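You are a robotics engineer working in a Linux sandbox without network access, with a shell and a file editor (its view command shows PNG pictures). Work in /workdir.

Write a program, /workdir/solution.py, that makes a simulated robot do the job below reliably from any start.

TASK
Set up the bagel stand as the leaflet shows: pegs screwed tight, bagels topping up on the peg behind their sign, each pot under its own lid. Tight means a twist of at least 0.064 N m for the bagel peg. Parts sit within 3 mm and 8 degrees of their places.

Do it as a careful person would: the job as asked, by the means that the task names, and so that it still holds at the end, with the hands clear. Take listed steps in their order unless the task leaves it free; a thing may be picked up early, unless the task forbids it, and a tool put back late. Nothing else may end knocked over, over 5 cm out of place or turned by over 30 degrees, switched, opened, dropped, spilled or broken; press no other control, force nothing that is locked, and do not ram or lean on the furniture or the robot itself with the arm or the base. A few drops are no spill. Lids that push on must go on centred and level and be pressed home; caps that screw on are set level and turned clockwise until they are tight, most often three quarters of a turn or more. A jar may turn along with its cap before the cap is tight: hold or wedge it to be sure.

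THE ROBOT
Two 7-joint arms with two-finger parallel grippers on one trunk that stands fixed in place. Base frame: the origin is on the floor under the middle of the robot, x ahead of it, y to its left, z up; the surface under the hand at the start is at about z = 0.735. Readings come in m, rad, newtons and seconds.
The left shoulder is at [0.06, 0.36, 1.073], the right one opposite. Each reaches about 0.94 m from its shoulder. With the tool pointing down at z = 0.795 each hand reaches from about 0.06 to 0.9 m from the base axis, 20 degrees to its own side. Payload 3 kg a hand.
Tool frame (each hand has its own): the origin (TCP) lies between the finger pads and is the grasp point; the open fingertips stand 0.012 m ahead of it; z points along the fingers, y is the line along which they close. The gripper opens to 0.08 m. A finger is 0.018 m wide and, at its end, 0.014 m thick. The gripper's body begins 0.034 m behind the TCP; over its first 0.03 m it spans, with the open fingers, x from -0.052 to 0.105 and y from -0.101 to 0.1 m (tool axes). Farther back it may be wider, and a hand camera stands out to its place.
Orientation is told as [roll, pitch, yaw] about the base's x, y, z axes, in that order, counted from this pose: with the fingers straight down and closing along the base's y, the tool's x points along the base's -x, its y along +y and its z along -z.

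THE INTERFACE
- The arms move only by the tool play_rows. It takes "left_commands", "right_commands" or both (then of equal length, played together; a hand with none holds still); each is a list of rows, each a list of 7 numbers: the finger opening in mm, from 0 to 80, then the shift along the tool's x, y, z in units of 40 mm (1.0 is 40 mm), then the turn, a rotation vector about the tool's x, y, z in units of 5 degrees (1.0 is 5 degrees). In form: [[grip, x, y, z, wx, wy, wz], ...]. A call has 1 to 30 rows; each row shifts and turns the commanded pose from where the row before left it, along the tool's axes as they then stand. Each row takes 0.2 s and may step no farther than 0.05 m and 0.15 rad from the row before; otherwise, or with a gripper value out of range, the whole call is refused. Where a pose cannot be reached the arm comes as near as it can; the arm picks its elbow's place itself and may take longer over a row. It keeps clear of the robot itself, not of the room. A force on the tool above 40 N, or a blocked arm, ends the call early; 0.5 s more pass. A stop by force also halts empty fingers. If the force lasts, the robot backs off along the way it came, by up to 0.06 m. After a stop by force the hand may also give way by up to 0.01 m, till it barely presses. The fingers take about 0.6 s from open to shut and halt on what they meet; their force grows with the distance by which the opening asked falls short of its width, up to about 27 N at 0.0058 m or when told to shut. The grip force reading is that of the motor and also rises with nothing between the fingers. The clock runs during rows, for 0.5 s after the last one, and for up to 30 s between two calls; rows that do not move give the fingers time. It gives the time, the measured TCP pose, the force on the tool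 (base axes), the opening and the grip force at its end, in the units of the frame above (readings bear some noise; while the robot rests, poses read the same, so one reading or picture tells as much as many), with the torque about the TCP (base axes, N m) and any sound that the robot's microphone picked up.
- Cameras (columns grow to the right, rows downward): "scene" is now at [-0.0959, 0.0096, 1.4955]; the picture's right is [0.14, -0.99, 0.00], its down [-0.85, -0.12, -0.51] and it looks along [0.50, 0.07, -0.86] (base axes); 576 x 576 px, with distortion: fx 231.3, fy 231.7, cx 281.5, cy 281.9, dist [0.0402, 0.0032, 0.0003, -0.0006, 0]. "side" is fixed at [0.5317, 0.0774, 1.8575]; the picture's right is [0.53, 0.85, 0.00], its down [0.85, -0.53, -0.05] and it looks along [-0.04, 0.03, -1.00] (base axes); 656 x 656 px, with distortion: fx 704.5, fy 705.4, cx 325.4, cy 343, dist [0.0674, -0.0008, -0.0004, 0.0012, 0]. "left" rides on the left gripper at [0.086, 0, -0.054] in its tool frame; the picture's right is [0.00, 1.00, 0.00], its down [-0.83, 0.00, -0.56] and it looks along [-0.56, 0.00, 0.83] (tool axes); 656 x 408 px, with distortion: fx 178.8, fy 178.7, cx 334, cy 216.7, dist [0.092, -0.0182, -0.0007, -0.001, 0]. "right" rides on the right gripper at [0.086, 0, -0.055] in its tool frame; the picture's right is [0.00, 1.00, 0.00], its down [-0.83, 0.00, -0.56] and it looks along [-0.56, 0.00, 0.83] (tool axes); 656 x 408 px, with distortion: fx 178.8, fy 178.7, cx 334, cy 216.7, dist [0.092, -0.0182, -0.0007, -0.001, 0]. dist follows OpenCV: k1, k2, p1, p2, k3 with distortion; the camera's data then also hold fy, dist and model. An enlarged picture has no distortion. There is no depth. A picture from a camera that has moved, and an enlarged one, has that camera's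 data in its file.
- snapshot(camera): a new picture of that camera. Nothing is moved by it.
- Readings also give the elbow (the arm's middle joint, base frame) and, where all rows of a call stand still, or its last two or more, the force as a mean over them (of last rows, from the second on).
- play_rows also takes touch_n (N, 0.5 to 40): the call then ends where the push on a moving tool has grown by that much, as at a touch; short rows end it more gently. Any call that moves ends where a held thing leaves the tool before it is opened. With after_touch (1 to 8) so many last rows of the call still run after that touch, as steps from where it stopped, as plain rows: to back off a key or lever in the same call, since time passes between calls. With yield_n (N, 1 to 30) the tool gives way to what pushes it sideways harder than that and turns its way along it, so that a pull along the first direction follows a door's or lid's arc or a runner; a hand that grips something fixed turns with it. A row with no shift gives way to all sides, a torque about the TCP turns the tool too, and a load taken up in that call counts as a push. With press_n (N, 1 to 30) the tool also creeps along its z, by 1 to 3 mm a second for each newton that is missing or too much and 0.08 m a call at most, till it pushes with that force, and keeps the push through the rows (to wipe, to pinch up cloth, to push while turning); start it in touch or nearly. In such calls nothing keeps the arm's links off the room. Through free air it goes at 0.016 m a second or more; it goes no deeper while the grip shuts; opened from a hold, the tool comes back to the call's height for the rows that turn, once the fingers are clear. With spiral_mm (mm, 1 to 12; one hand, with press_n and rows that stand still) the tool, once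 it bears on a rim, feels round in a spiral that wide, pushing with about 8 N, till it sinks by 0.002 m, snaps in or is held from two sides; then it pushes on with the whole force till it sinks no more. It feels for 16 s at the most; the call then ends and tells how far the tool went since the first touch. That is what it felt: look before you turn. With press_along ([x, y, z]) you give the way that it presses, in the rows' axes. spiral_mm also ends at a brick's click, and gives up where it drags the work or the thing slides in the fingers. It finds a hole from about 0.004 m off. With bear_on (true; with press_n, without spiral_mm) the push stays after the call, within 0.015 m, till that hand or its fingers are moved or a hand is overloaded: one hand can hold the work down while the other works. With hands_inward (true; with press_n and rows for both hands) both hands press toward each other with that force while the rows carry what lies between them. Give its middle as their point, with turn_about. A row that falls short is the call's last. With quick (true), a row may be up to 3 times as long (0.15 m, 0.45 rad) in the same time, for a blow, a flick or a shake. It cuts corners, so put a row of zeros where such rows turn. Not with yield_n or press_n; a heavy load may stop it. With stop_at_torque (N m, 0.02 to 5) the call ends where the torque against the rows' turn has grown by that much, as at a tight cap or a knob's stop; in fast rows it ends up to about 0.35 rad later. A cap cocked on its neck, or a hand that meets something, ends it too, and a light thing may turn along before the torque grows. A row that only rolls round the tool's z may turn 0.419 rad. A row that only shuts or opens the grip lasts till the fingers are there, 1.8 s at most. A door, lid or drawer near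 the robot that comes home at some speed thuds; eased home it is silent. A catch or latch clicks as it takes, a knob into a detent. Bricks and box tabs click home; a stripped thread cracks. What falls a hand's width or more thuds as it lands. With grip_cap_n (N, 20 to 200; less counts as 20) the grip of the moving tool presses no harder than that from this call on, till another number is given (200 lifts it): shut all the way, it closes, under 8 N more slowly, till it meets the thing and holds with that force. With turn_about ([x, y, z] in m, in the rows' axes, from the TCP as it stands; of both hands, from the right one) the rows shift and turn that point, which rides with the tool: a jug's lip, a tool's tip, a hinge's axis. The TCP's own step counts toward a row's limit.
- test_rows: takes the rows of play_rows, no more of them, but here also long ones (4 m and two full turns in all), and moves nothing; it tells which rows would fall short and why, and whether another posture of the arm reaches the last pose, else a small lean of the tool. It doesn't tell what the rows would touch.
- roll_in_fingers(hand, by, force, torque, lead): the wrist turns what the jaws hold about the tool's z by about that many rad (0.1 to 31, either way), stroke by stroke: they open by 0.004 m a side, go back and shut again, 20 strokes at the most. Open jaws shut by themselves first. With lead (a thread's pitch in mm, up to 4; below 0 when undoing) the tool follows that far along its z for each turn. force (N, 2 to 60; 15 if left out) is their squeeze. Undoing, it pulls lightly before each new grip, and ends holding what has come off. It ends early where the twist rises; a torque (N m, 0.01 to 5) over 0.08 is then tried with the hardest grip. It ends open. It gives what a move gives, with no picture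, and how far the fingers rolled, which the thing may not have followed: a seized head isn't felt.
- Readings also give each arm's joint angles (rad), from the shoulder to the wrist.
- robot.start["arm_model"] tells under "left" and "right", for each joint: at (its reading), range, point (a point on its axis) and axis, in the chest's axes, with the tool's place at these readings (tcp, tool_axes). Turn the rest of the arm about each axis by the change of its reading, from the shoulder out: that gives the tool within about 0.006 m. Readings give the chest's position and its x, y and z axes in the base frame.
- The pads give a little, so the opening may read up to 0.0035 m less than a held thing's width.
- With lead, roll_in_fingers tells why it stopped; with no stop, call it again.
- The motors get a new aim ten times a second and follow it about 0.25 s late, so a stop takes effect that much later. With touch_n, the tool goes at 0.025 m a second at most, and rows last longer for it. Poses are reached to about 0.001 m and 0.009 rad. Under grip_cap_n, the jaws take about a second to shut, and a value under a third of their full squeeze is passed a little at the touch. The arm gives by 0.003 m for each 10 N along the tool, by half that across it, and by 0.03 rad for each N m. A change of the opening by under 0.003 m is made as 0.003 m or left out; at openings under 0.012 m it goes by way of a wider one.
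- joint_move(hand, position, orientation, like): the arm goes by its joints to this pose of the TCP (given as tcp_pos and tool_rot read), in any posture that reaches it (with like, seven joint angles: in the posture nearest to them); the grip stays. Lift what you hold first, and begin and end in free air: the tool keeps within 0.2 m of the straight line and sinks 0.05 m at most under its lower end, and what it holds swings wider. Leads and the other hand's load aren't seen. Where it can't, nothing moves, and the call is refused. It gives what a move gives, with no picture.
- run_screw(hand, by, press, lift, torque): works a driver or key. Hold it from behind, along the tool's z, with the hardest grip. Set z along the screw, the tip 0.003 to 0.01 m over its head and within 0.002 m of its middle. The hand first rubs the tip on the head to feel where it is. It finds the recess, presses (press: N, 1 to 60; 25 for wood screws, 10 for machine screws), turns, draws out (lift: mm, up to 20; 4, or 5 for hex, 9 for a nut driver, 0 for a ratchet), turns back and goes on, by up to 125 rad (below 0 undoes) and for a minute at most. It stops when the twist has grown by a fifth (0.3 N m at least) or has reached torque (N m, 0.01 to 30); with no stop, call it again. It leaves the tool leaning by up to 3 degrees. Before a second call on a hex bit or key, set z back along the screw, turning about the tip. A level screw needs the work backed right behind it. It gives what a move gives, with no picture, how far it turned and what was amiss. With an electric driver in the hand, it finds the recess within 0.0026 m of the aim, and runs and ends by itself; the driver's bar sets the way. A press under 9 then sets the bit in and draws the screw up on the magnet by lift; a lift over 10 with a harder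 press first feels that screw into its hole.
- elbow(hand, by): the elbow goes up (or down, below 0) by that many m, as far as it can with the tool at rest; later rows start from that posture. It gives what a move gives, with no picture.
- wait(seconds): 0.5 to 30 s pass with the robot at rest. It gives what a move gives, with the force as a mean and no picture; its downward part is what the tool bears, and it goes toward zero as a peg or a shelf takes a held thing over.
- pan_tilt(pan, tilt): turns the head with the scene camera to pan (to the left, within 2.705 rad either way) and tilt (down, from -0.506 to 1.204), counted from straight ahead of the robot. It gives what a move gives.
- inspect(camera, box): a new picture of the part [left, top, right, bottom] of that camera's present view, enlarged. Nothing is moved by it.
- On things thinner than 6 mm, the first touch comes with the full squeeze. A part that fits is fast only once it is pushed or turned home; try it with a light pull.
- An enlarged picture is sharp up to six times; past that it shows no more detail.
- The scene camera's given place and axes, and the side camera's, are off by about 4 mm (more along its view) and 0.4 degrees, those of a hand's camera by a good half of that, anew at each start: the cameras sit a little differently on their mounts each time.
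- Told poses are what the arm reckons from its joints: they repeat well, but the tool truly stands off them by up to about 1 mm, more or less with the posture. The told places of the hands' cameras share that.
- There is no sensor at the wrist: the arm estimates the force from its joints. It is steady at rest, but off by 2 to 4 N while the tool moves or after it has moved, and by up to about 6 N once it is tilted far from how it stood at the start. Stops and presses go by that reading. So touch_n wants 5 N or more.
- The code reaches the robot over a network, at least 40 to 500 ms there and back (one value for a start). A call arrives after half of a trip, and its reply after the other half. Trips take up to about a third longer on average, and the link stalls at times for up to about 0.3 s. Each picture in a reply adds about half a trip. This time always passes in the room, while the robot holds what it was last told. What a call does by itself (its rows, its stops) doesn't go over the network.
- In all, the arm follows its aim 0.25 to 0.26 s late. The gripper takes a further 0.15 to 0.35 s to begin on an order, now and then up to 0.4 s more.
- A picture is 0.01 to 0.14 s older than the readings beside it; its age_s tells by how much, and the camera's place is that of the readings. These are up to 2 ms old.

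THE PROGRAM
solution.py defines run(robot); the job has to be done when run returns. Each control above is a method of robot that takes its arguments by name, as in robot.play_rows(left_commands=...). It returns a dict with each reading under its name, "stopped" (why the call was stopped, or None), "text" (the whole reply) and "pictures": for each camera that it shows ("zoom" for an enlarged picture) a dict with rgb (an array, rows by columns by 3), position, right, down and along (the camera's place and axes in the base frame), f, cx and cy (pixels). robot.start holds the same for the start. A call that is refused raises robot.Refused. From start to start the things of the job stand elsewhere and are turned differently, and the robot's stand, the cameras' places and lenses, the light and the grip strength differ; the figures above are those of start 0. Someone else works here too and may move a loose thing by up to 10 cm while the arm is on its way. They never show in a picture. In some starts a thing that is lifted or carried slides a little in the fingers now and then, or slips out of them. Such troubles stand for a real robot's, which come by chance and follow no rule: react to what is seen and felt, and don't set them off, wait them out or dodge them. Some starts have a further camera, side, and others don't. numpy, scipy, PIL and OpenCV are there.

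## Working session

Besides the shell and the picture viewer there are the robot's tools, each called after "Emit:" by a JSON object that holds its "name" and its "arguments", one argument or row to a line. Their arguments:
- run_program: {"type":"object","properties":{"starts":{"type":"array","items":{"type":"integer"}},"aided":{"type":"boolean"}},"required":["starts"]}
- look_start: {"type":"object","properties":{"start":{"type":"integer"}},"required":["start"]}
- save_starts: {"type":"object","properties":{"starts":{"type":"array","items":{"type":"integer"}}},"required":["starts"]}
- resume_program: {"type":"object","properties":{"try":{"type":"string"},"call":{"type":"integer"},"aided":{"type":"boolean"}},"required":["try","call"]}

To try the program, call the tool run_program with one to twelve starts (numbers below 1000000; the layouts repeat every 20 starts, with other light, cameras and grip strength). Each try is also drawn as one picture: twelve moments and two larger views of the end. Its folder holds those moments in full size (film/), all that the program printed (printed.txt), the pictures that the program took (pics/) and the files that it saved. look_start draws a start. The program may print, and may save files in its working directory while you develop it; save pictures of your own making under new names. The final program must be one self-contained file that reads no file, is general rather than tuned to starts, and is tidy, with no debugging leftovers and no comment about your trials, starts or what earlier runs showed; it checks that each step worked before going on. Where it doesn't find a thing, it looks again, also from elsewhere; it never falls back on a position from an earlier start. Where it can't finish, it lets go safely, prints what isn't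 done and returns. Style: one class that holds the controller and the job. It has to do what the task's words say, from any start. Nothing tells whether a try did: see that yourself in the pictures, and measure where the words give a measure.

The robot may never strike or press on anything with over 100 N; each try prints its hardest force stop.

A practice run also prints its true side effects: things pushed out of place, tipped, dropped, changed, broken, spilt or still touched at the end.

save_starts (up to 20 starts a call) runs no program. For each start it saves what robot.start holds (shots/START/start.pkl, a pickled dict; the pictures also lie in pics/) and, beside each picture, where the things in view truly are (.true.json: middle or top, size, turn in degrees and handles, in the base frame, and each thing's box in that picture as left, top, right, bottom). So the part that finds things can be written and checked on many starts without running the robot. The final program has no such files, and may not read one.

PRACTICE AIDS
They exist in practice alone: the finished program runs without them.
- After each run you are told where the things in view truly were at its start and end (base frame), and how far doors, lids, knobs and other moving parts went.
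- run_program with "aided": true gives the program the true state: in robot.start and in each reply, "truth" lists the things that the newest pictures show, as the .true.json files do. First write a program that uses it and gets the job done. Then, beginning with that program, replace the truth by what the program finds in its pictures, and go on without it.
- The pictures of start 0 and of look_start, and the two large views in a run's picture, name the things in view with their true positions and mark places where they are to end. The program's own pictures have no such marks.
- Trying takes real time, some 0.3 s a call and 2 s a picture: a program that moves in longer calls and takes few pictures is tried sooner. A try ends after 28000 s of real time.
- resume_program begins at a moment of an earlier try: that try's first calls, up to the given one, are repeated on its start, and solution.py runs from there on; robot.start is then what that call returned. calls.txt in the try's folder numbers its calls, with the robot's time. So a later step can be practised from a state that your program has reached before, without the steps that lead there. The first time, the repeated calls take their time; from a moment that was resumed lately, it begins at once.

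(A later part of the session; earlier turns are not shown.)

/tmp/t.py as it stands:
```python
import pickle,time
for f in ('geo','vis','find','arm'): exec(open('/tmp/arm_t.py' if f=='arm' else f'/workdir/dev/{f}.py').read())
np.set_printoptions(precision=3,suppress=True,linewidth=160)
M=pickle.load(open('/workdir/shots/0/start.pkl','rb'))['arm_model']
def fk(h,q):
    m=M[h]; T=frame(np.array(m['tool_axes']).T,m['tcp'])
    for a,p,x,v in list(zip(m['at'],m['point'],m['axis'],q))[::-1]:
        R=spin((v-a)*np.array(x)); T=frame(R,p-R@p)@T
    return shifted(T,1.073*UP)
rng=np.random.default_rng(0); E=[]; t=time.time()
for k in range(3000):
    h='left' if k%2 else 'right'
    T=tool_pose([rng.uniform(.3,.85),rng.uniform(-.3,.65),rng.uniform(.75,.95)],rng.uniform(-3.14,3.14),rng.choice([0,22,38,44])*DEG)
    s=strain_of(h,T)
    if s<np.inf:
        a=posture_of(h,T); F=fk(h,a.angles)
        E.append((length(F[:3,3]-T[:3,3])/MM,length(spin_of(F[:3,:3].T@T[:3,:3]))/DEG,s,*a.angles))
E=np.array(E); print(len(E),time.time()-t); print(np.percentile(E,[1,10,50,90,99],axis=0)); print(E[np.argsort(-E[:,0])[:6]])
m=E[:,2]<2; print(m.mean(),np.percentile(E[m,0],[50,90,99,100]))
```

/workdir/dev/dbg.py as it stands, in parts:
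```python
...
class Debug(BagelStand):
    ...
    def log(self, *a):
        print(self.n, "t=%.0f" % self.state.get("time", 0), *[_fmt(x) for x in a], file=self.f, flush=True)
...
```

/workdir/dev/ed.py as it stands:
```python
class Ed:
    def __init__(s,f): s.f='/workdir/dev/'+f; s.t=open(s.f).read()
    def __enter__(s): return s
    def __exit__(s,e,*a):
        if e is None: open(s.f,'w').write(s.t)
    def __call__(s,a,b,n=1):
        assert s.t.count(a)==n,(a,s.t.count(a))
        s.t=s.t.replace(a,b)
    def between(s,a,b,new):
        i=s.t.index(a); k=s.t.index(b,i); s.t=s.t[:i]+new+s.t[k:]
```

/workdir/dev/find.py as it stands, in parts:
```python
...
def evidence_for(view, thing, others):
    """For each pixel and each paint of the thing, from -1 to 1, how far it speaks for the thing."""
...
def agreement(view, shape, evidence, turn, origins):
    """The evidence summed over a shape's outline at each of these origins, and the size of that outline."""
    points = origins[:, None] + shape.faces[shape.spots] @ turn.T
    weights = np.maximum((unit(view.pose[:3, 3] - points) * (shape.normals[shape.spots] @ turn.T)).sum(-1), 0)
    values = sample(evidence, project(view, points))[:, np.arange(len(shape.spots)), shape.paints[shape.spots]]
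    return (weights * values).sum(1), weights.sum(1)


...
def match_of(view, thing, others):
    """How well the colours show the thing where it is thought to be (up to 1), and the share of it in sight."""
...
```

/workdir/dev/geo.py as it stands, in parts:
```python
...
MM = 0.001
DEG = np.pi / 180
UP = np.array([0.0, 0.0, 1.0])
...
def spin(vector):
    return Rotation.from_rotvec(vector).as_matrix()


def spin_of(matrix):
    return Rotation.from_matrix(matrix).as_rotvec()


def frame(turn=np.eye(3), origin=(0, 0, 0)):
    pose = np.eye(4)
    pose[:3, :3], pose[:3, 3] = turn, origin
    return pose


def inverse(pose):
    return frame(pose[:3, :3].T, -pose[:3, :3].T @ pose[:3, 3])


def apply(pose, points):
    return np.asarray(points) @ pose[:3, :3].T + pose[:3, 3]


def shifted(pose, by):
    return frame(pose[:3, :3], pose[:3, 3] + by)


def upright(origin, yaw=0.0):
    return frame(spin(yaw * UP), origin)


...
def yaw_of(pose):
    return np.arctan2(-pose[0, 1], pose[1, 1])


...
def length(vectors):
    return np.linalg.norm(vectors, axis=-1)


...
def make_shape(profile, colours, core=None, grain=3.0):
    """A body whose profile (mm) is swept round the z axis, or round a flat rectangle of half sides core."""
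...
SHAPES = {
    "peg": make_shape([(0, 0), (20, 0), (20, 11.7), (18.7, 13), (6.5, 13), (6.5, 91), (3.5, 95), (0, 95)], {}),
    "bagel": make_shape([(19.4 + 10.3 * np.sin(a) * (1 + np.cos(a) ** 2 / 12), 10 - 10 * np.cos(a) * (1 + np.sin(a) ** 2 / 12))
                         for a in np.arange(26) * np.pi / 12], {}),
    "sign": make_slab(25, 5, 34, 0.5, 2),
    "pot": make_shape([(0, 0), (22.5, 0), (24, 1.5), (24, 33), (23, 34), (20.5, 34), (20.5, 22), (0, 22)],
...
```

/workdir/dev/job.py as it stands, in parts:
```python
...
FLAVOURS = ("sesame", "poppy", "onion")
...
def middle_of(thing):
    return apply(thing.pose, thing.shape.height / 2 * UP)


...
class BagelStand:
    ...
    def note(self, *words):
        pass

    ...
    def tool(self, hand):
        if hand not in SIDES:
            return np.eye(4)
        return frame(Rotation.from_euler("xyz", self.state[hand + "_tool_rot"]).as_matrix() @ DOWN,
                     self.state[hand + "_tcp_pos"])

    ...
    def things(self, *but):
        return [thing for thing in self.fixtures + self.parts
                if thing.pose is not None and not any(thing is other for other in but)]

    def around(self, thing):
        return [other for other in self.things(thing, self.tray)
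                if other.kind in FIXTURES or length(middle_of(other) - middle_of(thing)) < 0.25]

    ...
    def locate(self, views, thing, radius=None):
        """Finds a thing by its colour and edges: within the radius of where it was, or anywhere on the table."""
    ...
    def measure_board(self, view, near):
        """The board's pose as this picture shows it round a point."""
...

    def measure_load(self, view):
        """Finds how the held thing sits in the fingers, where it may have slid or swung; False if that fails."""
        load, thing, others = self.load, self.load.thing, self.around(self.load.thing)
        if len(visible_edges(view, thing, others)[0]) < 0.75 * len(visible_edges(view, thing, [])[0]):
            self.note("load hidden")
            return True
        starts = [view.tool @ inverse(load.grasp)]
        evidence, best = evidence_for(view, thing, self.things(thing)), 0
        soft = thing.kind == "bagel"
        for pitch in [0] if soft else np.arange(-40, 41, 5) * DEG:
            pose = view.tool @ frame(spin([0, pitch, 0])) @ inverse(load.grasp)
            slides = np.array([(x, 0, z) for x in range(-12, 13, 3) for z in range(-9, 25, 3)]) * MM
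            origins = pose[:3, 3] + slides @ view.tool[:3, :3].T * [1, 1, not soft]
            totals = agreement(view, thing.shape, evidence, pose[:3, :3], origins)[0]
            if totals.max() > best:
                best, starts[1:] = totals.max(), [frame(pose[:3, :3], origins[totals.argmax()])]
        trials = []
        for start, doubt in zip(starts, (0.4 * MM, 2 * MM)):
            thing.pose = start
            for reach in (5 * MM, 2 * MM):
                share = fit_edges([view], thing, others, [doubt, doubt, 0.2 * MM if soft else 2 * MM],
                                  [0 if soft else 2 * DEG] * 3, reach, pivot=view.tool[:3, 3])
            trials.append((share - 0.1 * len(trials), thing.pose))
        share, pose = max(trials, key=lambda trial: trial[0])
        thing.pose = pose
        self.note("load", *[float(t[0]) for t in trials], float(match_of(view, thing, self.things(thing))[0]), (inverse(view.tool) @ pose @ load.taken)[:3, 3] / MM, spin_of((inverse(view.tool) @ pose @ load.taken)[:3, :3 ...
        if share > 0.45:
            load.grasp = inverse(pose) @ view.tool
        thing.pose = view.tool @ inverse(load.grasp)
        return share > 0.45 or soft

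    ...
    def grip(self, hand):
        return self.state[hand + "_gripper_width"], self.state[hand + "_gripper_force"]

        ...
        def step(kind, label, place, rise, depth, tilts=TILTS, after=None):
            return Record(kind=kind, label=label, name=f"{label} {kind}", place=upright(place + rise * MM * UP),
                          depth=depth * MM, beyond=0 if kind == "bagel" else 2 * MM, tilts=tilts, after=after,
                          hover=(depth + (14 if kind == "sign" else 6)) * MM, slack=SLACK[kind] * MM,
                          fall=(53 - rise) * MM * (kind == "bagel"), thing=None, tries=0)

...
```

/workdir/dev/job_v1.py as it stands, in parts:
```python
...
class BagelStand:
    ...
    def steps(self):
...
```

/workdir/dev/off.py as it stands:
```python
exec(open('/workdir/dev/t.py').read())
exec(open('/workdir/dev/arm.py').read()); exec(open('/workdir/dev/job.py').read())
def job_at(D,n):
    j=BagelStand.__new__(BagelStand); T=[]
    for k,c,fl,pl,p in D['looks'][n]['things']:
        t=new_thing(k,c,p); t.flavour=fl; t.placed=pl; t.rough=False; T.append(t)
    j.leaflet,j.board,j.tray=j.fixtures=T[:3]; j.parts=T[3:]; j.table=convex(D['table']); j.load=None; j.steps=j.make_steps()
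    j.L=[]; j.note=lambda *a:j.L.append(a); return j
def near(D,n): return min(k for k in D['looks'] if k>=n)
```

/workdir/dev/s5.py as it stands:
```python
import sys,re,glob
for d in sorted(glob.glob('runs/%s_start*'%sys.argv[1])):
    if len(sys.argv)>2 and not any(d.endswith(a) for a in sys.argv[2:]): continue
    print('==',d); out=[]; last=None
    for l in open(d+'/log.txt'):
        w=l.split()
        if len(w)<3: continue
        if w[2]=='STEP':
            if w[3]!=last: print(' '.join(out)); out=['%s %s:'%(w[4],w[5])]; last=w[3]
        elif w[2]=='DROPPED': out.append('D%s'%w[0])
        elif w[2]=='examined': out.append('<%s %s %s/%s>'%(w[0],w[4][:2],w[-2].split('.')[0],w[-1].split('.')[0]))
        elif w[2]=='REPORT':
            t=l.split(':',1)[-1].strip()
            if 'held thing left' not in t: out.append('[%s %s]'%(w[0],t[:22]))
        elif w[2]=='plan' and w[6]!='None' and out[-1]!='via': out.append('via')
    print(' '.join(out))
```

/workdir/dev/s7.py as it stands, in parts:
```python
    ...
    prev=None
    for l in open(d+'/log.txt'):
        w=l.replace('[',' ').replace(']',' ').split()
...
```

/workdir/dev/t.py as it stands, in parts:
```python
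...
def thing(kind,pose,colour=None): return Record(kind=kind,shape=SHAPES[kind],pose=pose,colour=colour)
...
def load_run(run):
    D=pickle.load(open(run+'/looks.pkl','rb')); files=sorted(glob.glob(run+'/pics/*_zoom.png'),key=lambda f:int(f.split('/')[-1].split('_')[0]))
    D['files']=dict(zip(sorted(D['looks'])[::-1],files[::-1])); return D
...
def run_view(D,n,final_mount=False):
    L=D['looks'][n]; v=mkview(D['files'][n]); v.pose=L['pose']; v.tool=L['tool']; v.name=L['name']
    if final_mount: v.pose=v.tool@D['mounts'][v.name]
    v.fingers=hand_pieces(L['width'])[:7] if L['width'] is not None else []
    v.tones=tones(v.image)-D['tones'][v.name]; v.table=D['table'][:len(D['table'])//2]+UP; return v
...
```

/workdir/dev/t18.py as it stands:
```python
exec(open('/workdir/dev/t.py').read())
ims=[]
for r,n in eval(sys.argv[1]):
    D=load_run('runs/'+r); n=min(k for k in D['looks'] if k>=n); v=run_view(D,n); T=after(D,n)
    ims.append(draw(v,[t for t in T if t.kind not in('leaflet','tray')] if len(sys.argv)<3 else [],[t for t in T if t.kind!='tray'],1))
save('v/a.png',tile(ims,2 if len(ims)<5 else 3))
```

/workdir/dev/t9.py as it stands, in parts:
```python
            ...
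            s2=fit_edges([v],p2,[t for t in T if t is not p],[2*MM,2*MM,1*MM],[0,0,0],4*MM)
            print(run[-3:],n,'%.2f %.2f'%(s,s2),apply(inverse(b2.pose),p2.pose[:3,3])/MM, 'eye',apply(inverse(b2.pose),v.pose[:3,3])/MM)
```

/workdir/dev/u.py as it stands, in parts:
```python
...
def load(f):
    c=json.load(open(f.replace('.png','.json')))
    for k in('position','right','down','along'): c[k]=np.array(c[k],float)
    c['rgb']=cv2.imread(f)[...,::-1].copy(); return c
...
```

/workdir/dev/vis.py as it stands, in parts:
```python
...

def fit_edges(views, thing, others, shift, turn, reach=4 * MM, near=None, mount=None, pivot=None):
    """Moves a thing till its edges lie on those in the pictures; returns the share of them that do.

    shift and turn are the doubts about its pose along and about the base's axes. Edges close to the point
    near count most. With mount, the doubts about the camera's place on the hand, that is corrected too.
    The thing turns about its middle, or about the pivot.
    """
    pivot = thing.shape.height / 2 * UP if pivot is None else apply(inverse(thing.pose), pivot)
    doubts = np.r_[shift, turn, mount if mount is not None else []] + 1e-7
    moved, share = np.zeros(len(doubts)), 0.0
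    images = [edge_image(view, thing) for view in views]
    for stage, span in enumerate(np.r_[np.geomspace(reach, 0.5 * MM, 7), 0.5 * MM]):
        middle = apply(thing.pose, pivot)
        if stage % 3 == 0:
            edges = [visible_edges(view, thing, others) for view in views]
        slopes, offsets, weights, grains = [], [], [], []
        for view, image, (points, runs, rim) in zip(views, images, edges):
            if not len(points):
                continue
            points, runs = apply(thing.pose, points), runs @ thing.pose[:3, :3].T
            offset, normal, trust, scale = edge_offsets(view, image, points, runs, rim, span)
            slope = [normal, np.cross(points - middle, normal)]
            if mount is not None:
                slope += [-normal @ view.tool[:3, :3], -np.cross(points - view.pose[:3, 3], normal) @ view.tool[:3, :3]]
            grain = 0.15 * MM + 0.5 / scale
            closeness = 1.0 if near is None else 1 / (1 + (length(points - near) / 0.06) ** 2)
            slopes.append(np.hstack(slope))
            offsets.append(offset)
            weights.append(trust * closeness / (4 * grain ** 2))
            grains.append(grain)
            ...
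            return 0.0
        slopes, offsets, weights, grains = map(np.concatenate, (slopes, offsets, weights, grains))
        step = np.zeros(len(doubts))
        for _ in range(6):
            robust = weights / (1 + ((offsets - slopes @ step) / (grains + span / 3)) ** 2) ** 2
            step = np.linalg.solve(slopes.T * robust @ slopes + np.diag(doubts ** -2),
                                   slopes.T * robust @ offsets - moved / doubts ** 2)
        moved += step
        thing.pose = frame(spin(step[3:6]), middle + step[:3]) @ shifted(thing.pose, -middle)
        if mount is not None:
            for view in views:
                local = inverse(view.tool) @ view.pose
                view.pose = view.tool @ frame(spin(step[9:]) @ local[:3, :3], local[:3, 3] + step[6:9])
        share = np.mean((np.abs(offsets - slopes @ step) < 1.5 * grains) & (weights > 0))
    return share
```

```bash
cd /workdir/dev; python - <<'E'
from ed import Ed
with Ed('vis.py') as rep:
    rep('near=None, mount=None, pivot=None):','near=None, mount=None, grip=None):')
    rep('''    The thing turns about its middle, or about the pivot.
''','''    The thing turns about its middle; with grip, an upright frame, that frame's origin and axes count instead.
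''')
    rep('''    pivot = thing.shape.height / 2 * UP if pivot is None else apply(inverse(thing.pose), pivot)
''','''    pivot = thing.shape.height / 2 * UP if grip is None else apply(inverse(thing.pose), grip[:3, 3])
    axes = np.eye(3) if grip is None else grip[:3, :3]
''')
    rep('slope = [normal, np.cross(points - middle, normal)]','slope = [normal @ axes, np.cross(points - middle, normal) @ axes]')
    rep('frame(spin(step[3:6]), middle + step[:3])','frame(spin(axes @ step[3:6]), middle + axes @ step[:3])')
with Ed('job.py') as rep:
    rep('reach, pivot=view.tool[:3, 3])','reach, grip=upright(view.tool[:3, 3], yaw_of(view.tool)))')
E
cd ..; cat > dev/t32.py <<'E'
exec(open('/workdir/dev/off.py').read())
from multiprocessing import Pool
LO=[o for o in pickle.load(open('dev/loads.pkl','rb')) if o[2]=='sign' and o[5]]
def variants(v,th,others):
    p0=th.pose; grip=upright(v.tool[:3,3],yaw_of(v.tool)); out=[]
    def go(starts,sh,tu,reaches=(5*MM,2*MM)):
        T=[]
        for s in starts:
            th.pose=s
            for reach in reaches: share=fit_edges([v],th,others,sh,tu,reach,grip=grip)
            T.append((share-0.02*(len(T)>0),th.pose))
        share,p=max(T,key=lambda t:t[0]); d=inverse(v.tool)@p@inverse(p0)@v.tool
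        out.append(np.r_[share,d[:3,3]/MM,spin_of(d[:3,:3])/DEG])
    go([p0],[.4*MM,.4*MM,2*MM],[2*DEG]*3)
    go([p0],[1*MM,.4*MM,2*MM],[.4*DEG,.7*DEG,.5*DEG])
    go([shifted(p0,k*MM*UP) for k in (0,2.5,-2.5)],[1*MM,.4*MM,2*MM],[.4*DEG,.7*DEG,.5*DEG],(3*MM,1.5*MM))
    go([shifted(p0,k*MM*UP) for k in (0,2.5,-2.5)],[.4*MM,.4*MM,2*MM],[2*DEG]*3,(3*MM,1.5*MM))
    return out
def one(d):
    D=load_run(d); R=[]
    for o in LO:
        if o[0]!=d or o[1] not in D['looks']: continue
        v=run_view(D,o[1]); j=job_at(D,o[1]); th=[t for t in j.parts if t.kind=='sign' and t.colour==o[3]][0]
        R.append((o,np.array(variants(v,th,j.around(th)))))
    return R
if __name__=='__main__':
    R=sum(Pool(2).map(one,sorted({o[0] for o in LO})),[]); A=np.array([r[1] for r in R]); print(A.shape)
    for k in range(A.shape[1]):
        print(k,'share',np.percentile(A[:,k,0],[0,5,25,50]),'|pitch|',np.percentile(abs(A[:,k,5]),[50,90,95,100]),'|rx|',np.percentile(abs(A[:,k,4]),[50,90,100]),'|rz|',np.percentile(abs(A[:,k,6]),[50,90,100]))
    for o,a in R:
        if abs(a[:,5]).max()>3 or a[:,0].min()<0.8: print(o[0][5:],o[1],o[3],'share',a[:,0].round(2),'pitch',a[:,5].round(1),'dz',a[:,3].round(1))
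E
time python dev/t32.py
```

```text
(102, 4, 7)
0 share [0.541 0.836 0.973 1.   ] |pitch| [ 0.578  7.634 10.024 11.847] |rx| [0.507 1.494 2.861] |rz| [0.361 1.454 5.655]
1 share [0.531 0.681 0.986 1.   ] |pitch| [0.131 0.342 0.395 0.604] |rx| [0.134 0.41  0.695] |rz| [0.094 0.301 0.611]
2 share [0.531 0.973 0.987 1.   ] |pitch| [0.131 0.324 0.407 0.603] |rx| [0.139 0.397 0.695] |rz| [0.097 0.329 0.653]
3 share [0.551 0.96  0.986 1.   ] |pitch| [0.541 1.219 1.566 2.229] |rx| [0.351 0.901 1.759] |rz| [0.307 1.008 2.377]
023_start121 472 sesame share [0.86 0.62 1.   1.  ] pitch [-10.2  -0.2  -0.3  -1. ] dz [ 3.6  2.7 -1.1 -1.4]
023_start121 495 poppy share [0.56 0.53 0.53 0.55] pitch [-0.5 -0.1 -0.1 -0.5] dz [-0.6 -0.5 -0.5 -0.7]
023_start121 513 poppy share [0.94 0.64 1.   1.  ] pitch [-8.2 -0.   0.2  0.6] dz [ 4.2  2.9 -0.6 -0.6]
025_start130 621 sesame share [0.84 0.99 0.99 0.99] pitch [-10.    0.    0.   -0.1] dz [5.2 0.1 0.1 0.1]
025_start130 640 sesame share [0.81 0.99 1.   1.  ] pitch [-10.2  -0.4  -0.4  -1. ] dz [ 4.9 -0.1 -0.1 -0.2]
027_start100 676 sesame share [0.67 0.97 0.97 0.97] pitch [1.5 0.2 0.2 0.4] dz [-3.4  0.1  0.1  0.1]
027_start101 541 sesame share [0.84 0.68 1.   1.  ] pitch [-10.6  -0.3  -0.2  -1.5] dz [ 3.5  3.4 -0.4 -0.7]
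027_start101 560 sesame share [0.79 1.   1.   1.  ] pitch [-9.9  0.   0.1 -0.6] dz [ 4.5 -0.2 -0.2 -0.4]
027_start101 733 sesame share [0.86 0.7  0.98 0.98] pitch [-11.8  -0.3  -0.2  -2.1] dz [ 2.2  2.2 -1.5 -2. ]
027_start101 829 sesame share [0.88 0.69 0.97 0.97] pitch [-11.3  -0.3  -0.4  -2.2] dz [ 2.6  2.3 -1.3 -1.8]
027_start101 851 poppy share [0.54 0.61 0.61 0.55] pitch [-0.9  0.1  0.  -0.3] dz [-0.1  0.   0.  -0.2]
027_start108 535 poppy share [0.96 0.99 0.99 0.99] pitch [-8.9 -0.  -0.  -0.7] dz [ 2.6 -0.6 -0.6 -0.8]
027_start108 557 poppy share [0.95 1.   1.   1.  ] pitch [-8.5 -0.  -0.  -0.6] dz [ 2.4 -0.9 -0.9 -1. ]
027_start109 387 sesame share [0.88 0.63 1.   1.  ] pitch [-9.7 -0.2 -0.2 -1. ] dz [ 3.2  2.9 -0.2 -0.4]
numpy/_core/fromnumeric.py:3860: RuntimeWarning: Mean of empty slice.
  return _methods._mean(a, axis=axis, dtype=dtype,
numpy/_core/_methods.py:136: RuntimeWarning: invalid value encountered in divide
  ret = um.true_divide(
numpy/_core/fromnumeric.py:3860: RuntimeWarning: Mean of empty slice.
  return _methods._mean(a, axis=axis, dtype=dtype,
numpy/_core/_methods.py:136: RuntimeWarning: invalid value encountered in divide
  ret = um.true_divide(

real	0m21.521s
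user	0m39.171s
sys	0m0.403s
```

```bash
cd /workdir/dev; python - <<'E'
from ed import Ed
with Ed('job.py') as rep:
    rep.between('        starts = [view.tool @ inverse(load.grasp)]','        if share > 0.45:\n            load.grasp','''        soft, grip = thing.kind == "bagel", upright(view.tool[:3, 3], yaw_of(view.tool))
        held, swung = view.tool @ inverse(load.grasp), self.load_by_colour(view)
        starts = [(held, 0.6, 0)] + [(shifted(held, rise * MM * UP), 0.6, 0.03) for rise in (2.5, -2.5) if not soft]
        trials = []
        for thing.pose, doubt, penalty in starts + [(swung, 2, 0.1)]:
            for reach in (5 * MM if soft or doubt > 1 else 3 * MM, 1.7 * MM):
                share = fit_edges([view], thing, others, np.array([doubt, doubt, 0.2 if soft else 2]) * MM,
                                  np.array([1, 2, 1]) * doubt * DEG * (not soft), reach, grip=grip)
            trials.append((share - penalty, thing.pose))
        share, pose = max(trials, key=lambda trial: trial[0])
        thing.pose = pose
        self.note("load", *[float(t[0]) for t in trials], float(match_of(view, thing, self.things(thing))[0]), (inverse(view.tool) @ pose @ load.taken)[:3, 3] / MM, spin_of((inverse(view.tool) @ pose @ load.taken)[:3, :3]) / DEG)
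''')
    rep('''    def measure_load(self, view):''','''    def load_by_colour(self, view):
        """The pose between the fingers in which the load's colours match best, however it has slid or swung."""
        thing, soft, found = self.load.thing, self.load.thing.kind == "bagel", []
        evidence = evidence_for(view, thing, self.things(thing))
        slides = np.array([(x, 0, z) for x in range(-12, 13, 3) for z in range(-9, 25, 3)]) * MM
        for pitch in [0] if soft else np.arange(-40, 41, 5) * DEG:
            pose = view.tool @ frame(spin([0, pitch, 0])) @ inverse(self.load.grasp)
            origins = pose[:3, 3] + slides @ view.tool[:3, :3].T * [1, 1, not soft]
            totals = agreement(view, thing.shape, evidence, pose[:3, :3], origins)[0]
            found.append((totals.max(), frame(pose[:3, :3], origins[totals.argmax()])))
        return max(found, key=lambda entry: entry[0])[1]

    def measure_load(self, view):''')
E
cd ..; cat > dev/t33.py <<'E'
exec(open('/workdir/dev/off.py').read())
import warnings; warnings.simplefilter('ignore')
from multiprocessing import Pool
LO=[o for o in pickle.load(open('dev/loads.pkl','rb')) if o[0][5:8] in ('023','025')]
def one(d):
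    D=load_run(d); R=[]; ns=sorted(D['looks'])
    for o in LO:
        if o[0]!=d or o[1] not in D['looks'] or o[1]==ns[-1]: continue
        v=run_view(D,o[1]); j=job_at(D,o[1])
        i,th=min(((i,t) for i,t in enumerate(j.parts) if t.kind==o[2] and t.pose is not None),key=lambda e:length(apply(e[1].pose,e[1].shape.height*0.7*UP)-v.tool[:3,3]))
        g=inverse(th.pose)@v.tool; j.load=Record(thing=th,grasp=g,taken=g); j.measure_load(v); L=j.L[-1]
        if L[0]!='load': continue
        old=[l for l in open(d+'/log.txt') if l.startswith('%d '%o[1]) and ' load ' in l][0].replace('[',' ').replace(']',' ').split()
        R.append((o,max(float(old[3]),float(old[4])),max(L[1:-3]),int(np.argmax(L[1:-3])),L[-2],L[-1]))
    return R
if __name__=='__main__':
    R=sum(Pool(2).map(one,sorted({o[0] for o in LO})),[])
    for k in ('peg','bagel','sign','pot','lid'):
        Q=[r for r in R if r[0][2]==k]
        print(k,len(Q),'old',np.percentile([r[1] for r in Q],[0,5,50]),'new',np.percentile([r[2] for r in Q],[0,5,50]),np.bincount([r[3] for r in Q]),'move',np.percentile([length(r[4]) for r in Q],[50,90,99,100]),'rot',np.percentile([length(r[5]) for r in Q],[50,90,99,100]))
    for r in R:
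        if r[2]<r[1]-0.1 or length(r[5])>3: print(r[0][0][5:],r[0][1:3],'%.2f %.2f'%r[1:3],*r[3:])
E
time python dev/t33.py
```

```text
peg 207 old [0.674 0.904 0.975] new [0.663 0.894 0.974] [206   0   0   1] move [ 0.723  1.248  2.013 25.561] rot [0.383 0.748 1.031 5.023]
bagel 450 old [0.077 0.382 0.63 ] new [0.173 0.416 0.636] [441   9] move [0.575 1.195 3.403 6.222] rot [0. 0. 0. 0.]
sign 203 old [0.578 0.919 1.   ] new [0.622 0.936 1.   ] [199   1   2   1] move [ 0.598  1.052  1.947 15.746] rot [0.427 0.914 1.856 5.737]
pot 102 old [0.711 0.754 0.893] new [0.746 0.778 0.899] [98  3  1] move [0.636 1.231 1.751 1.825] rot [0.293 0.804 2.701 2.857]
lid 102 old [0.837 0.874 0.938] new [0.847 0.872 0.939] [102] move [0.62  0.974 1.428 1.682] rot [0.256 0.497 0.799 0.836]
023_start120 (195, 'bagel') 0.79 0.62 0 [-0.198 -0.077 -0.043] [ 0. -0.  0.]
023_start120 (377, 'bagel') 0.34 0.23 1 [ 3.405 -1.689  0.056] [-0.  0. -0.]
023_start121 (197, 'bagel') 0.79 0.67 0 [-0.328  0.203 -0.17 ] [-0. -0. -0.]
023_start121 (332, 'bagel') 0.83 0.64 0 [ 0.054  0.485 -0.17 ] [ 0. -0.  0.]
023_start121 (392, 'bagel') 0.55 0.44 0 [-0.286 -0.402 -0.092] [ 0. -0. -0.]
023_start121 (417, 'bagel') 0.65 0.38 0 [-0.602 -0.105 -0.161] [ 0. -0. -0.]
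023_start121 (449, 'bagel') 0.55 0.39 0 [-0.295  0.228 -0.023] [-0. -0. -0.]
023_start121 (453, 'bagel') 0.60 0.47 0 [ 0.644 -0.498  0.31 ] [ 0.  0. -0.]
023_start121 (495, 'sign') 0.58 0.62 3 [-12.539   1.588   9.39 ] [-3.254  2.008  4.277]
023_start125 (149, 'bagel') 0.65 0.54 0 [0.374 0.326 0.304] [-0.  0. -0.]
023_start126 (175, 'bagel') 0.69 0.56 0 [-0.553  0.439 -0.55 ] [-0. -0. -0.]
023_start127 (238, 'bagel') 0.80 0.65 0 [-0.127  0.072 -0.317] [ 0. -0.  0.]
023_start131 (219, 'bagel') 0.68 0.58 0 [ 0.07   0.393 -0.165] [ 0. -0.  0.]
025_start107 (366, 'bagel') 0.79 0.67 0 [-0.588 -0.494 -0.472] [ 0. -0.  0.]
025_start123 (94, 'peg') 0.67 0.66 3 [-6.54   0.283 24.709] [-0.61  -4.962 -0.487]
025_start123 (411, 'bagel') 0.63 0.46 0 [-1.14   0.004 -1.146] [-0. -0. -0.]
025_start124 (310, 'bagel') 0.84 0.65 0 [-0.717 -0.684 -0.709] [ 0. -0.  0.]
025_start124 (348, 'bagel') 0.68 0.57 0 [0.856 0.394 0.62 ] [-0. -0. -0.]
025_start128 (308, 'bagel') 0.63 0.52 0 [ 0.348 -0.728  0.528] [0. 0. 0.]
025_start130 (469, 'bagel') 0.77 0.62 0 [-0.515 -0.055 -0.595] [-0. -0. -0.]
real	2m30.288s
user	4m43.766s
sys	0m2.627s
```

```bash
cd /workdir; awk '$1>=488 && $1<=514' runs/023_start121/log.txt | grep -E "grip|load|REPORT|seated|plan" | cut -c1-140;  awk '$1>=88 && $1<=100' runs/025_start123/log.txt | grep -E "grip|load|REPORT|seated" | cut -c1-140; python dev/t18.py "[('023_start121',495),('027_start101',851),('025_start123',94),('027_start100',676)]"
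```

```text
493 t=895 grip 49.1 28.2 [-0.6648 -0.7973 -0.5876]
495 t=896 load 0.541 0.578 0.76 [-10.4 0.5 9] [-3.1 1.1 5.1]
495 t=896 REPORT poppy sign: it slid in the fingers
497 t=897 load 0.701 0.642 0.748 [-10.4 0.3 9] [-2.5 0.7 6.2]
503 t=902 plan right -3.51 via None pick [0.6904 -0.2002 0.7731] 50.3 12 put [0.6147 0.2156 0.7912] -80.6
511 t=910 grip 49.1 30 [0.1603 -0.0474 -0.2811]
513 t=911 load 0.962 0.72 0.812 [0.6 -0.1 4.4] [-1 -8.5 -0.7]
92 t=231 grip 12.3 26.8 [-0.2698 -0.0792 -0.5766]
94 t=232 load 0.59 0.674 0.794 [-6.1 0.4 24.5] [-0.7 -4.9 -0.6]
94 t=232 REPORT beech peg: it slid in the fingers
96 t=233 load 0.719 0.697 0.794 [-6.2 0.4 24.6] [-0.8 -4.9 -0.8]
```

View /workdir/v/a.png

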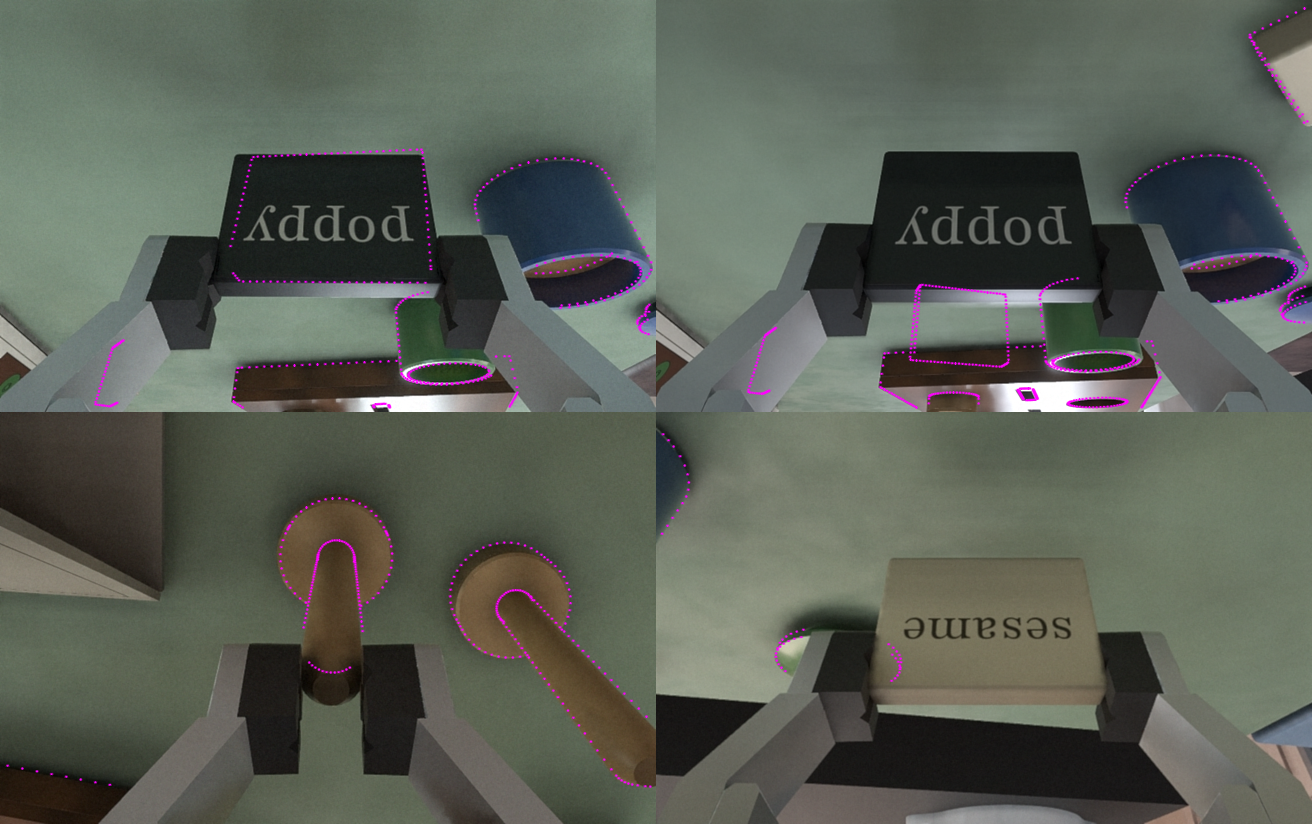

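```bash
cd /workdir; cat > dev/t34.py <<'E'
exec(open('/workdir/dev/off.py').read())
import warnings; warnings.simplefilter('ignore')
from multiprocessing import Pool
OLD=SHAPES['sign']; NEW=make_shape([(0,0),(4.5,0),(5,0.5),(5,32.9),(4.75,33.8),(0,33.8)],{},(20,0),2)
def one(d):
    D=load_run(d); R=[]; kind=None; prev=None
    for l in open(d+'/log.txt'):
        w=l.split()
        if len(w)<3: continue
        if w[2]=='STEP': kind,colour,si=w[5],w[4],int(w[3])
        if kind!='sign' or not w[0].isdigit() or int(w[0]) not in D['looks']:
            if w[2]=='seated': prev='seat'
            continue
        n=int(w[0]); what='load' if w[2]=='load' and w[3]!='hidden' else 'placed' if w[2]=='placed' and prev=='seat' else 'locate' if w[2]=='locate' and w[3:5]==['sign',colour] and float(w[6])>0.3 else None
        if w[2] in('placed','REPORT'): prev=None
        if not what: continue
        v=run_view(D,n); out=[]
        for shape in (OLD,NEW):
            SHAPES['sign']=shape; j=job_at(D,n); th=[t for t in j.parts if t.kind=='sign' and t.colour==colour][0]
            if th.pose is None: break
            p0=th.pose
            if what=='load':
                g=inverse(th.pose)@v.tool; j.load=Record(thing=th,grasp=g,taken=g); j.measure_load(v); share=max(j.L[-1][1:-3])
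            elif what=='placed':
                j.move_board=lambda p:None; th.pose=p0=j.measure_board(v,middle_of(th))@j.steps[12+FLAVOURS.index(colour)].place
                share=fit_edges([v],th,j.around(th),[2*MM,2*MM,3*MM],[2*DEG]*3,6*MM)
            else:
                j.locate([v],th,0.012); share=j.L[-1][4] if j.L else 0
            out.append(np.r_[share,length(th.pose[:3,3]-p0[:3,3])/MM,th.pose[:3,3]/MM@v.tool[:3,:3]])
        if len(out)==2: R.append((what,colour,d[5:],n,np.array(out)))
    return R
if __name__=='__main__':
    R=sum(Pool(2).map(one,sorted(glob.glob('runs/02[357]_start*'))),[]); np.set_printoptions(precision=2)
    for what in ('load','placed','locate'):
        for c in FLAVOURS:
            A=np.array([r[4] for r in R if r[:2]==(what,c)])
            print(what,c,len(A),'share',*[np.percentile(A[:,k,0],[0,5,50]) for k in (0,1)],'move',*[np.percentile(A[:,k,1],[50,95,100]) for k in (0,1)],'diff',np.median(A[:,1,2:]-A[:,0,2:],0))
E
time python dev/t34.py
```

```text
load sesame 92 share [0.8  0.89 0.99] [0.63 0.77 0.98] move [0.79 1.83 2.66] [0.86 2.08 3.66] diff [ 0.16  0.   -0.15]
load poppy 103 share [0.62 0.97 1.  ] [0.63 0.8  0.99] move [ 0.78  2.07 15.1 ] [ 0.91  2.9  10.65] diff [-0.03  0.01 -0.08]
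load onion 97 share [0.81 0.88 1.  ] [0.73 0.79 0.95] move [0.72 2.06 3.68] [0.97 3.04 5.3 ] diff [-0.05  0.01 -0.01]
placed sesame 21 share [0.54 0.99 1.  ] [0.43 0.99 1.  ] move [0.65 1.25 1.72] [1.13 2.02 2.26] diff [-0.71 -0.01 -0.22]
placed poppy 22 share [0.9  0.91 0.97] [0.76 0.86 0.97] move [1.82 2.31 2.35] [2.36 2.72 2.89] diff [-0.79  0.03 -0.18]
placed onion 21 share [0.81 0.81 0.92] [0.76 0.78 0.9 ] move [2.25 3.35 3.42] [1.94 2.88 3.85] diff [-0.59  0.03 -1.42]
locate sesame 103 share [0.39 0.86 0.97] [0.44 0.73 0.95] move [ 0.9   8.97 32.54] [ 0.77  8.69 29.91] diff [ 0.1  -0.   -0.07]
locate poppy 76 share [0.61 0.84 1.  ] [0.65 0.8  0.99] move [ 0.84 10.02 25.09] [ 0.75 10.09 25.13] diff [ 0.05 -0.   -0.06]
locate onion 72 share [0.66 0.79 1.  ] [0.73 0.83 0.94] move [ 0.76  6.15 15.01] [ 0.75  6.15 14.92] diff [ 0.06 -0.   -0.06]
real	1m58.150s
user	3m45.999s
sys	0m1.933s
```

```bash
cd /workdir/dev; python - <<'E'
from ed import Ed
with Ed('job.py') as rep:
    rep('[(swung, 2, 0.1)]','[(swung, 2, 0.2 if thing.kind == "sign" else 0.1)]')
E
cd ..
python dev/t18.py "[('027_start100',48),('027_start100',707),('027_start105',572),('027_start108',706),('027_start109',395),('027_start103',694),('027_start101',568),('027_start101',1030),('027_start105',818)]"; python -c "
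import cv2; im=cv2.imread('/workdir/v/a.png'); cv2.imwrite('/workdir/v/a.png',cv2.resize(im,None,fx=0.85,fy=0.85,interpolation=cv2.INTER_AREA))"
```

```text
(no output)
```

View /workdir/v/a.png

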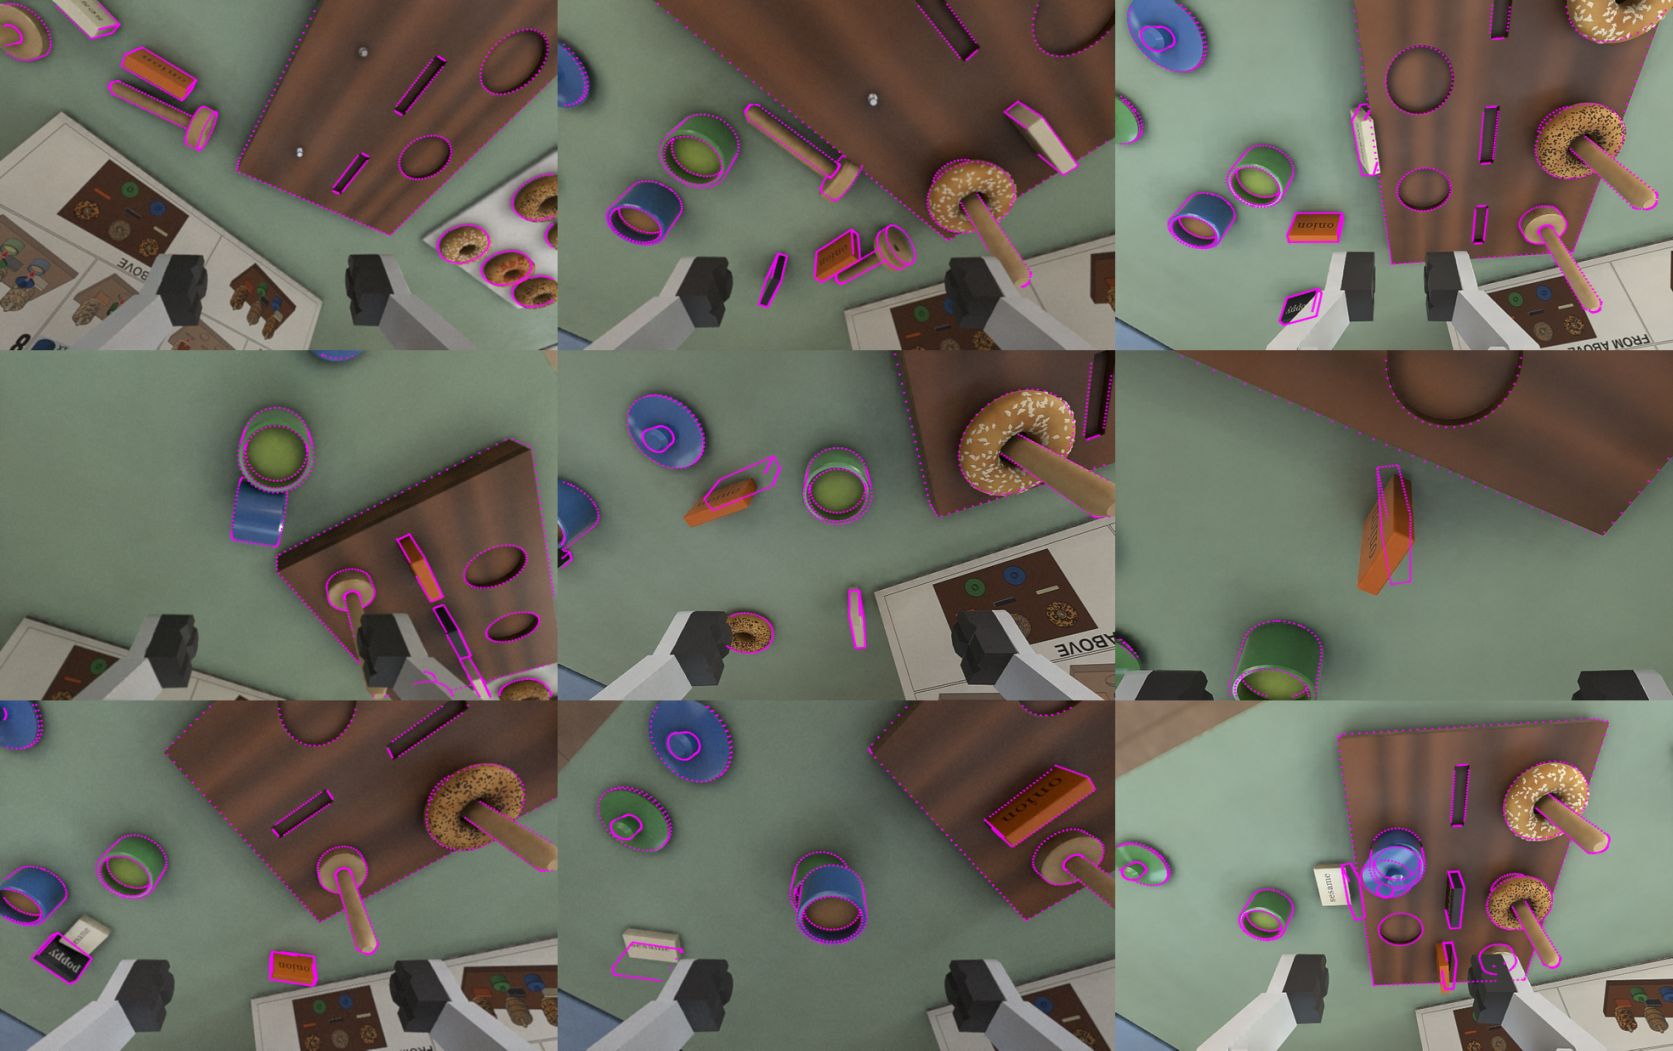

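```bash
cd /workdir; awk '$1>=327 && $1<=345' runs/027_start101/log.txt | grep -vE "joints|locate|fallen" | cut -c1-170; grep -E "^33[2-5]" runs/027_start101/calls.txt | cut -c1-250; echo; awk '$1>=476 && $1<=600' runs/027_start100/log.txt | grep -E "plan|touched|REPORT" | cut -c1-140; awk '$1>=330 && $1<=342' runs/027_start105/log.txt | grep -vE "joints|locate|fallen" | cut -c1-150
```

```text
327 t=762 examined bagel askew ['sesame', 'sesame', 'sesame'] 0 [0.6822 0.4159 0.7501] 8.44 2.26
329 t=762 plan left -3.96 via None pick [0.6822 0.4159 0.7531] -67 5.6e-15 put [0.8058 0.4748 0.748] 103
331 t=774 askew 0.846 1
334 t=781 play_rows STOPPED stopped in row 1 (left hand): the force on the tool passed its limit at 40 N (the readings 
338 t=785 cradle 60 64.2 0.4 61.2 0 0
342 t=790 cradle 61.2 62 0 59.6 1.2 1.6
332 777.9 s play_rows
333 779.4 s play_rows
334 780.7 s play_rows
335 781.6 s play_rows

480 t=968 plan left -4.96 via None pick [0.6022 -0.1073 0.7682] 83.4 12 put [0.5769 0.1581 0.7862] -41.1
488 t=980 touched [-1 -0.2 14.5]
488 t=980 REPORT sesame sign: the fingers met something on their way down
491 t=982 plan left -5.66 via None pick [0.6051 -0.109 0.768] -112 12 put [0.5769 0.1581 0.7862] -41.1
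499 t=1003 plan right -8.02 via [0.5377 -0.0743] pick [0.6023 -0.1083 0.7668] 6.7 1.03e-11 put [0.5377 -0.0743 0.767] 14.1
504 t=1015 plan left -5.56 via None pick [0.6031 -0.1078 0.7682] -112 12 put [0.5769 0.1581 0.7862] -41.1
511 t=1036 plan right -8.04 via [0.5377 -0.0743] pick [0.6024 -0.1083 0.7668] 7.17 7.25e-12 put [0.5377 -0.0743 0.767] 14.1
516 t=1048 plan left -5.5 via None pick [0.6033 -0.1078 0.7683] -112 12 put [0.5769 0.1581 0.7862] -41.1
523 t=1069 REPORT sesame sign: it could not be taken
526 t=1071 plan right -8.44 via [0.5377 -0.0743] pick [0.6022 -0.1084 0.7669] 6.98 1.27e-12 put [0.5377 -0.0743 0.767] -45.9
531 t=1085 plan left -5.13 via None pick [0.6034 -0.1083 0.7683] -112 12 put [0.5769 0.1581 0.7862] -41.1
539 t=1098 touched [1.2 0.1 14.5]
539 t=1098 REPORT sesame sign: the fingers met something on their way down
544 t=1108 plan right -8.18 via None pick [0.6029 -0.1086 0.7685] -69.6 -22 put [0.5768 0.1586 0.7867] -0.0835
549 t=1114 plan right -8.45 via [0.5377 -0.0743] pick [0.6037 -0.1086 0.7669] 7.03 6.47e-12 put [0.5377 -0.0743 0.767] -75.9
554 t=1122 plan right -10.4 via None pick [0.6016 -0.108 0.7738] 32.8 -22 put [0.5768 0.1586 0.7917] -0.00762
558 t=1128 plan right -8.42 via [0.5377 -0.0743] pick [0.602 -0.1084 0.7669] 7 -1.05e-11 put [0.5377 -0.0743 0.767] 74.1
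562 t=1137 plan right -10.8 via None pick [0.6015 -0.1084 0.7738] 32.8 -22 put [0.5768 0.1586 0.7917] -0.00762
566 t=1143 REPORT sesame sign: it could not be taken
593 t=1193 plan right -8.9 via [0.6379 -0.1246] pick [0.605 -0.109 0.767] 7.19 2.31e-11 put [0.6379 -0.1246 0.767] -67.2
332 t=776 cradle 57 57 3.8 56.7 3.8 3.5
335 t=780 play_rows STOPPED stopped in row 1 (right hand): the held thing left the tool; the commanded pose is now the 
336 t=781 cradle 57.9 58.8 0 57.4 1.1 1.9
336 t=781 grip 57.4 1.9 [0.4 0.1 1.7]
341 t=786 REPORT sesame bagel: it slipped out of the fingers
```

```bash
cd /workdir; awk '$1>=489 && $1<=505' runs/027_start100/log.txt | grep -vE "joints" | cut -c1-130; python dev/t18.py "[('027_start100',484),('027_start100',493),('027_start100',501),('027_start100',535)]"
```

```text
489 t=982 STEP 5 sesame sign
491 t=982 plan left -5.66 via None pick [0.6051 -0.109 0.768] -112 12 put [0.5769 0.1581 0.7862] -41.1
494 t=990 elbowed [0.4 1 0.4 1.2 -0.2 1.2 -2.6] 0.0471 [0.2437 0.347 -0.0433]
495 t=990 locate pot blue 0.271 0.639 [0.4629 -0.1442 0.735]
495 t=990 locate pot green 0.237 0.554 [0.4483 -0.0509 0.735]
495 t=990 locate lid blue 0.278 0.648 [0.3474 -0.0955 0.7351]
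495 t=990 locate sign sesame 0.593 0.939 [0.6023 -0.1083 0.7348]
495 t=990 locate sign onion 0.144 0.53 [0.5985 -0.0301 0.735]
495 t=990 locate pot blue 0.271 0.649 [0.4629 -0.1442 0.735]
495 t=990 locate pot green 0.236 0.532 [0.4482 -0.051 0.735]
495 t=990 locate lid blue 0.278 0.648 [0.3474 -0.0955 0.7351]
495 t=990 locate sign onion 0.134 0.94 [0.6096 -0.0362 0.7348]
495 t=990 locate sign sesame 0.593 0.939 [0.6023 -0.1083 0.7348]
499 t=1003 plan right -8.02 via [0.5377 -0.0743] pick [0.6023 -0.1083 0.7668] 6.7 1.03e-11 put [0.5377 -0.0743 0.767] 14.1
501 t=1008 locate pot blue 0.325 0.667 [0.4631 -0.1427 0.735]
501 t=1008 locate pot green 0.455 0.697 [0.4493 -0.0496 0.735]
501 t=1008 locate sign onion 0.464 0.455 [0.6194 -0.019 0.735]
501 t=1008 locate sign sesame 0.904 0.949 [0.6025 -0.1077 0.735]
504 t=1015 plan left -5.56 via None pick [0.6031 -0.1078 0.7682] -112 12 put [0.5769 0.1581 0.7862] -41.1
```

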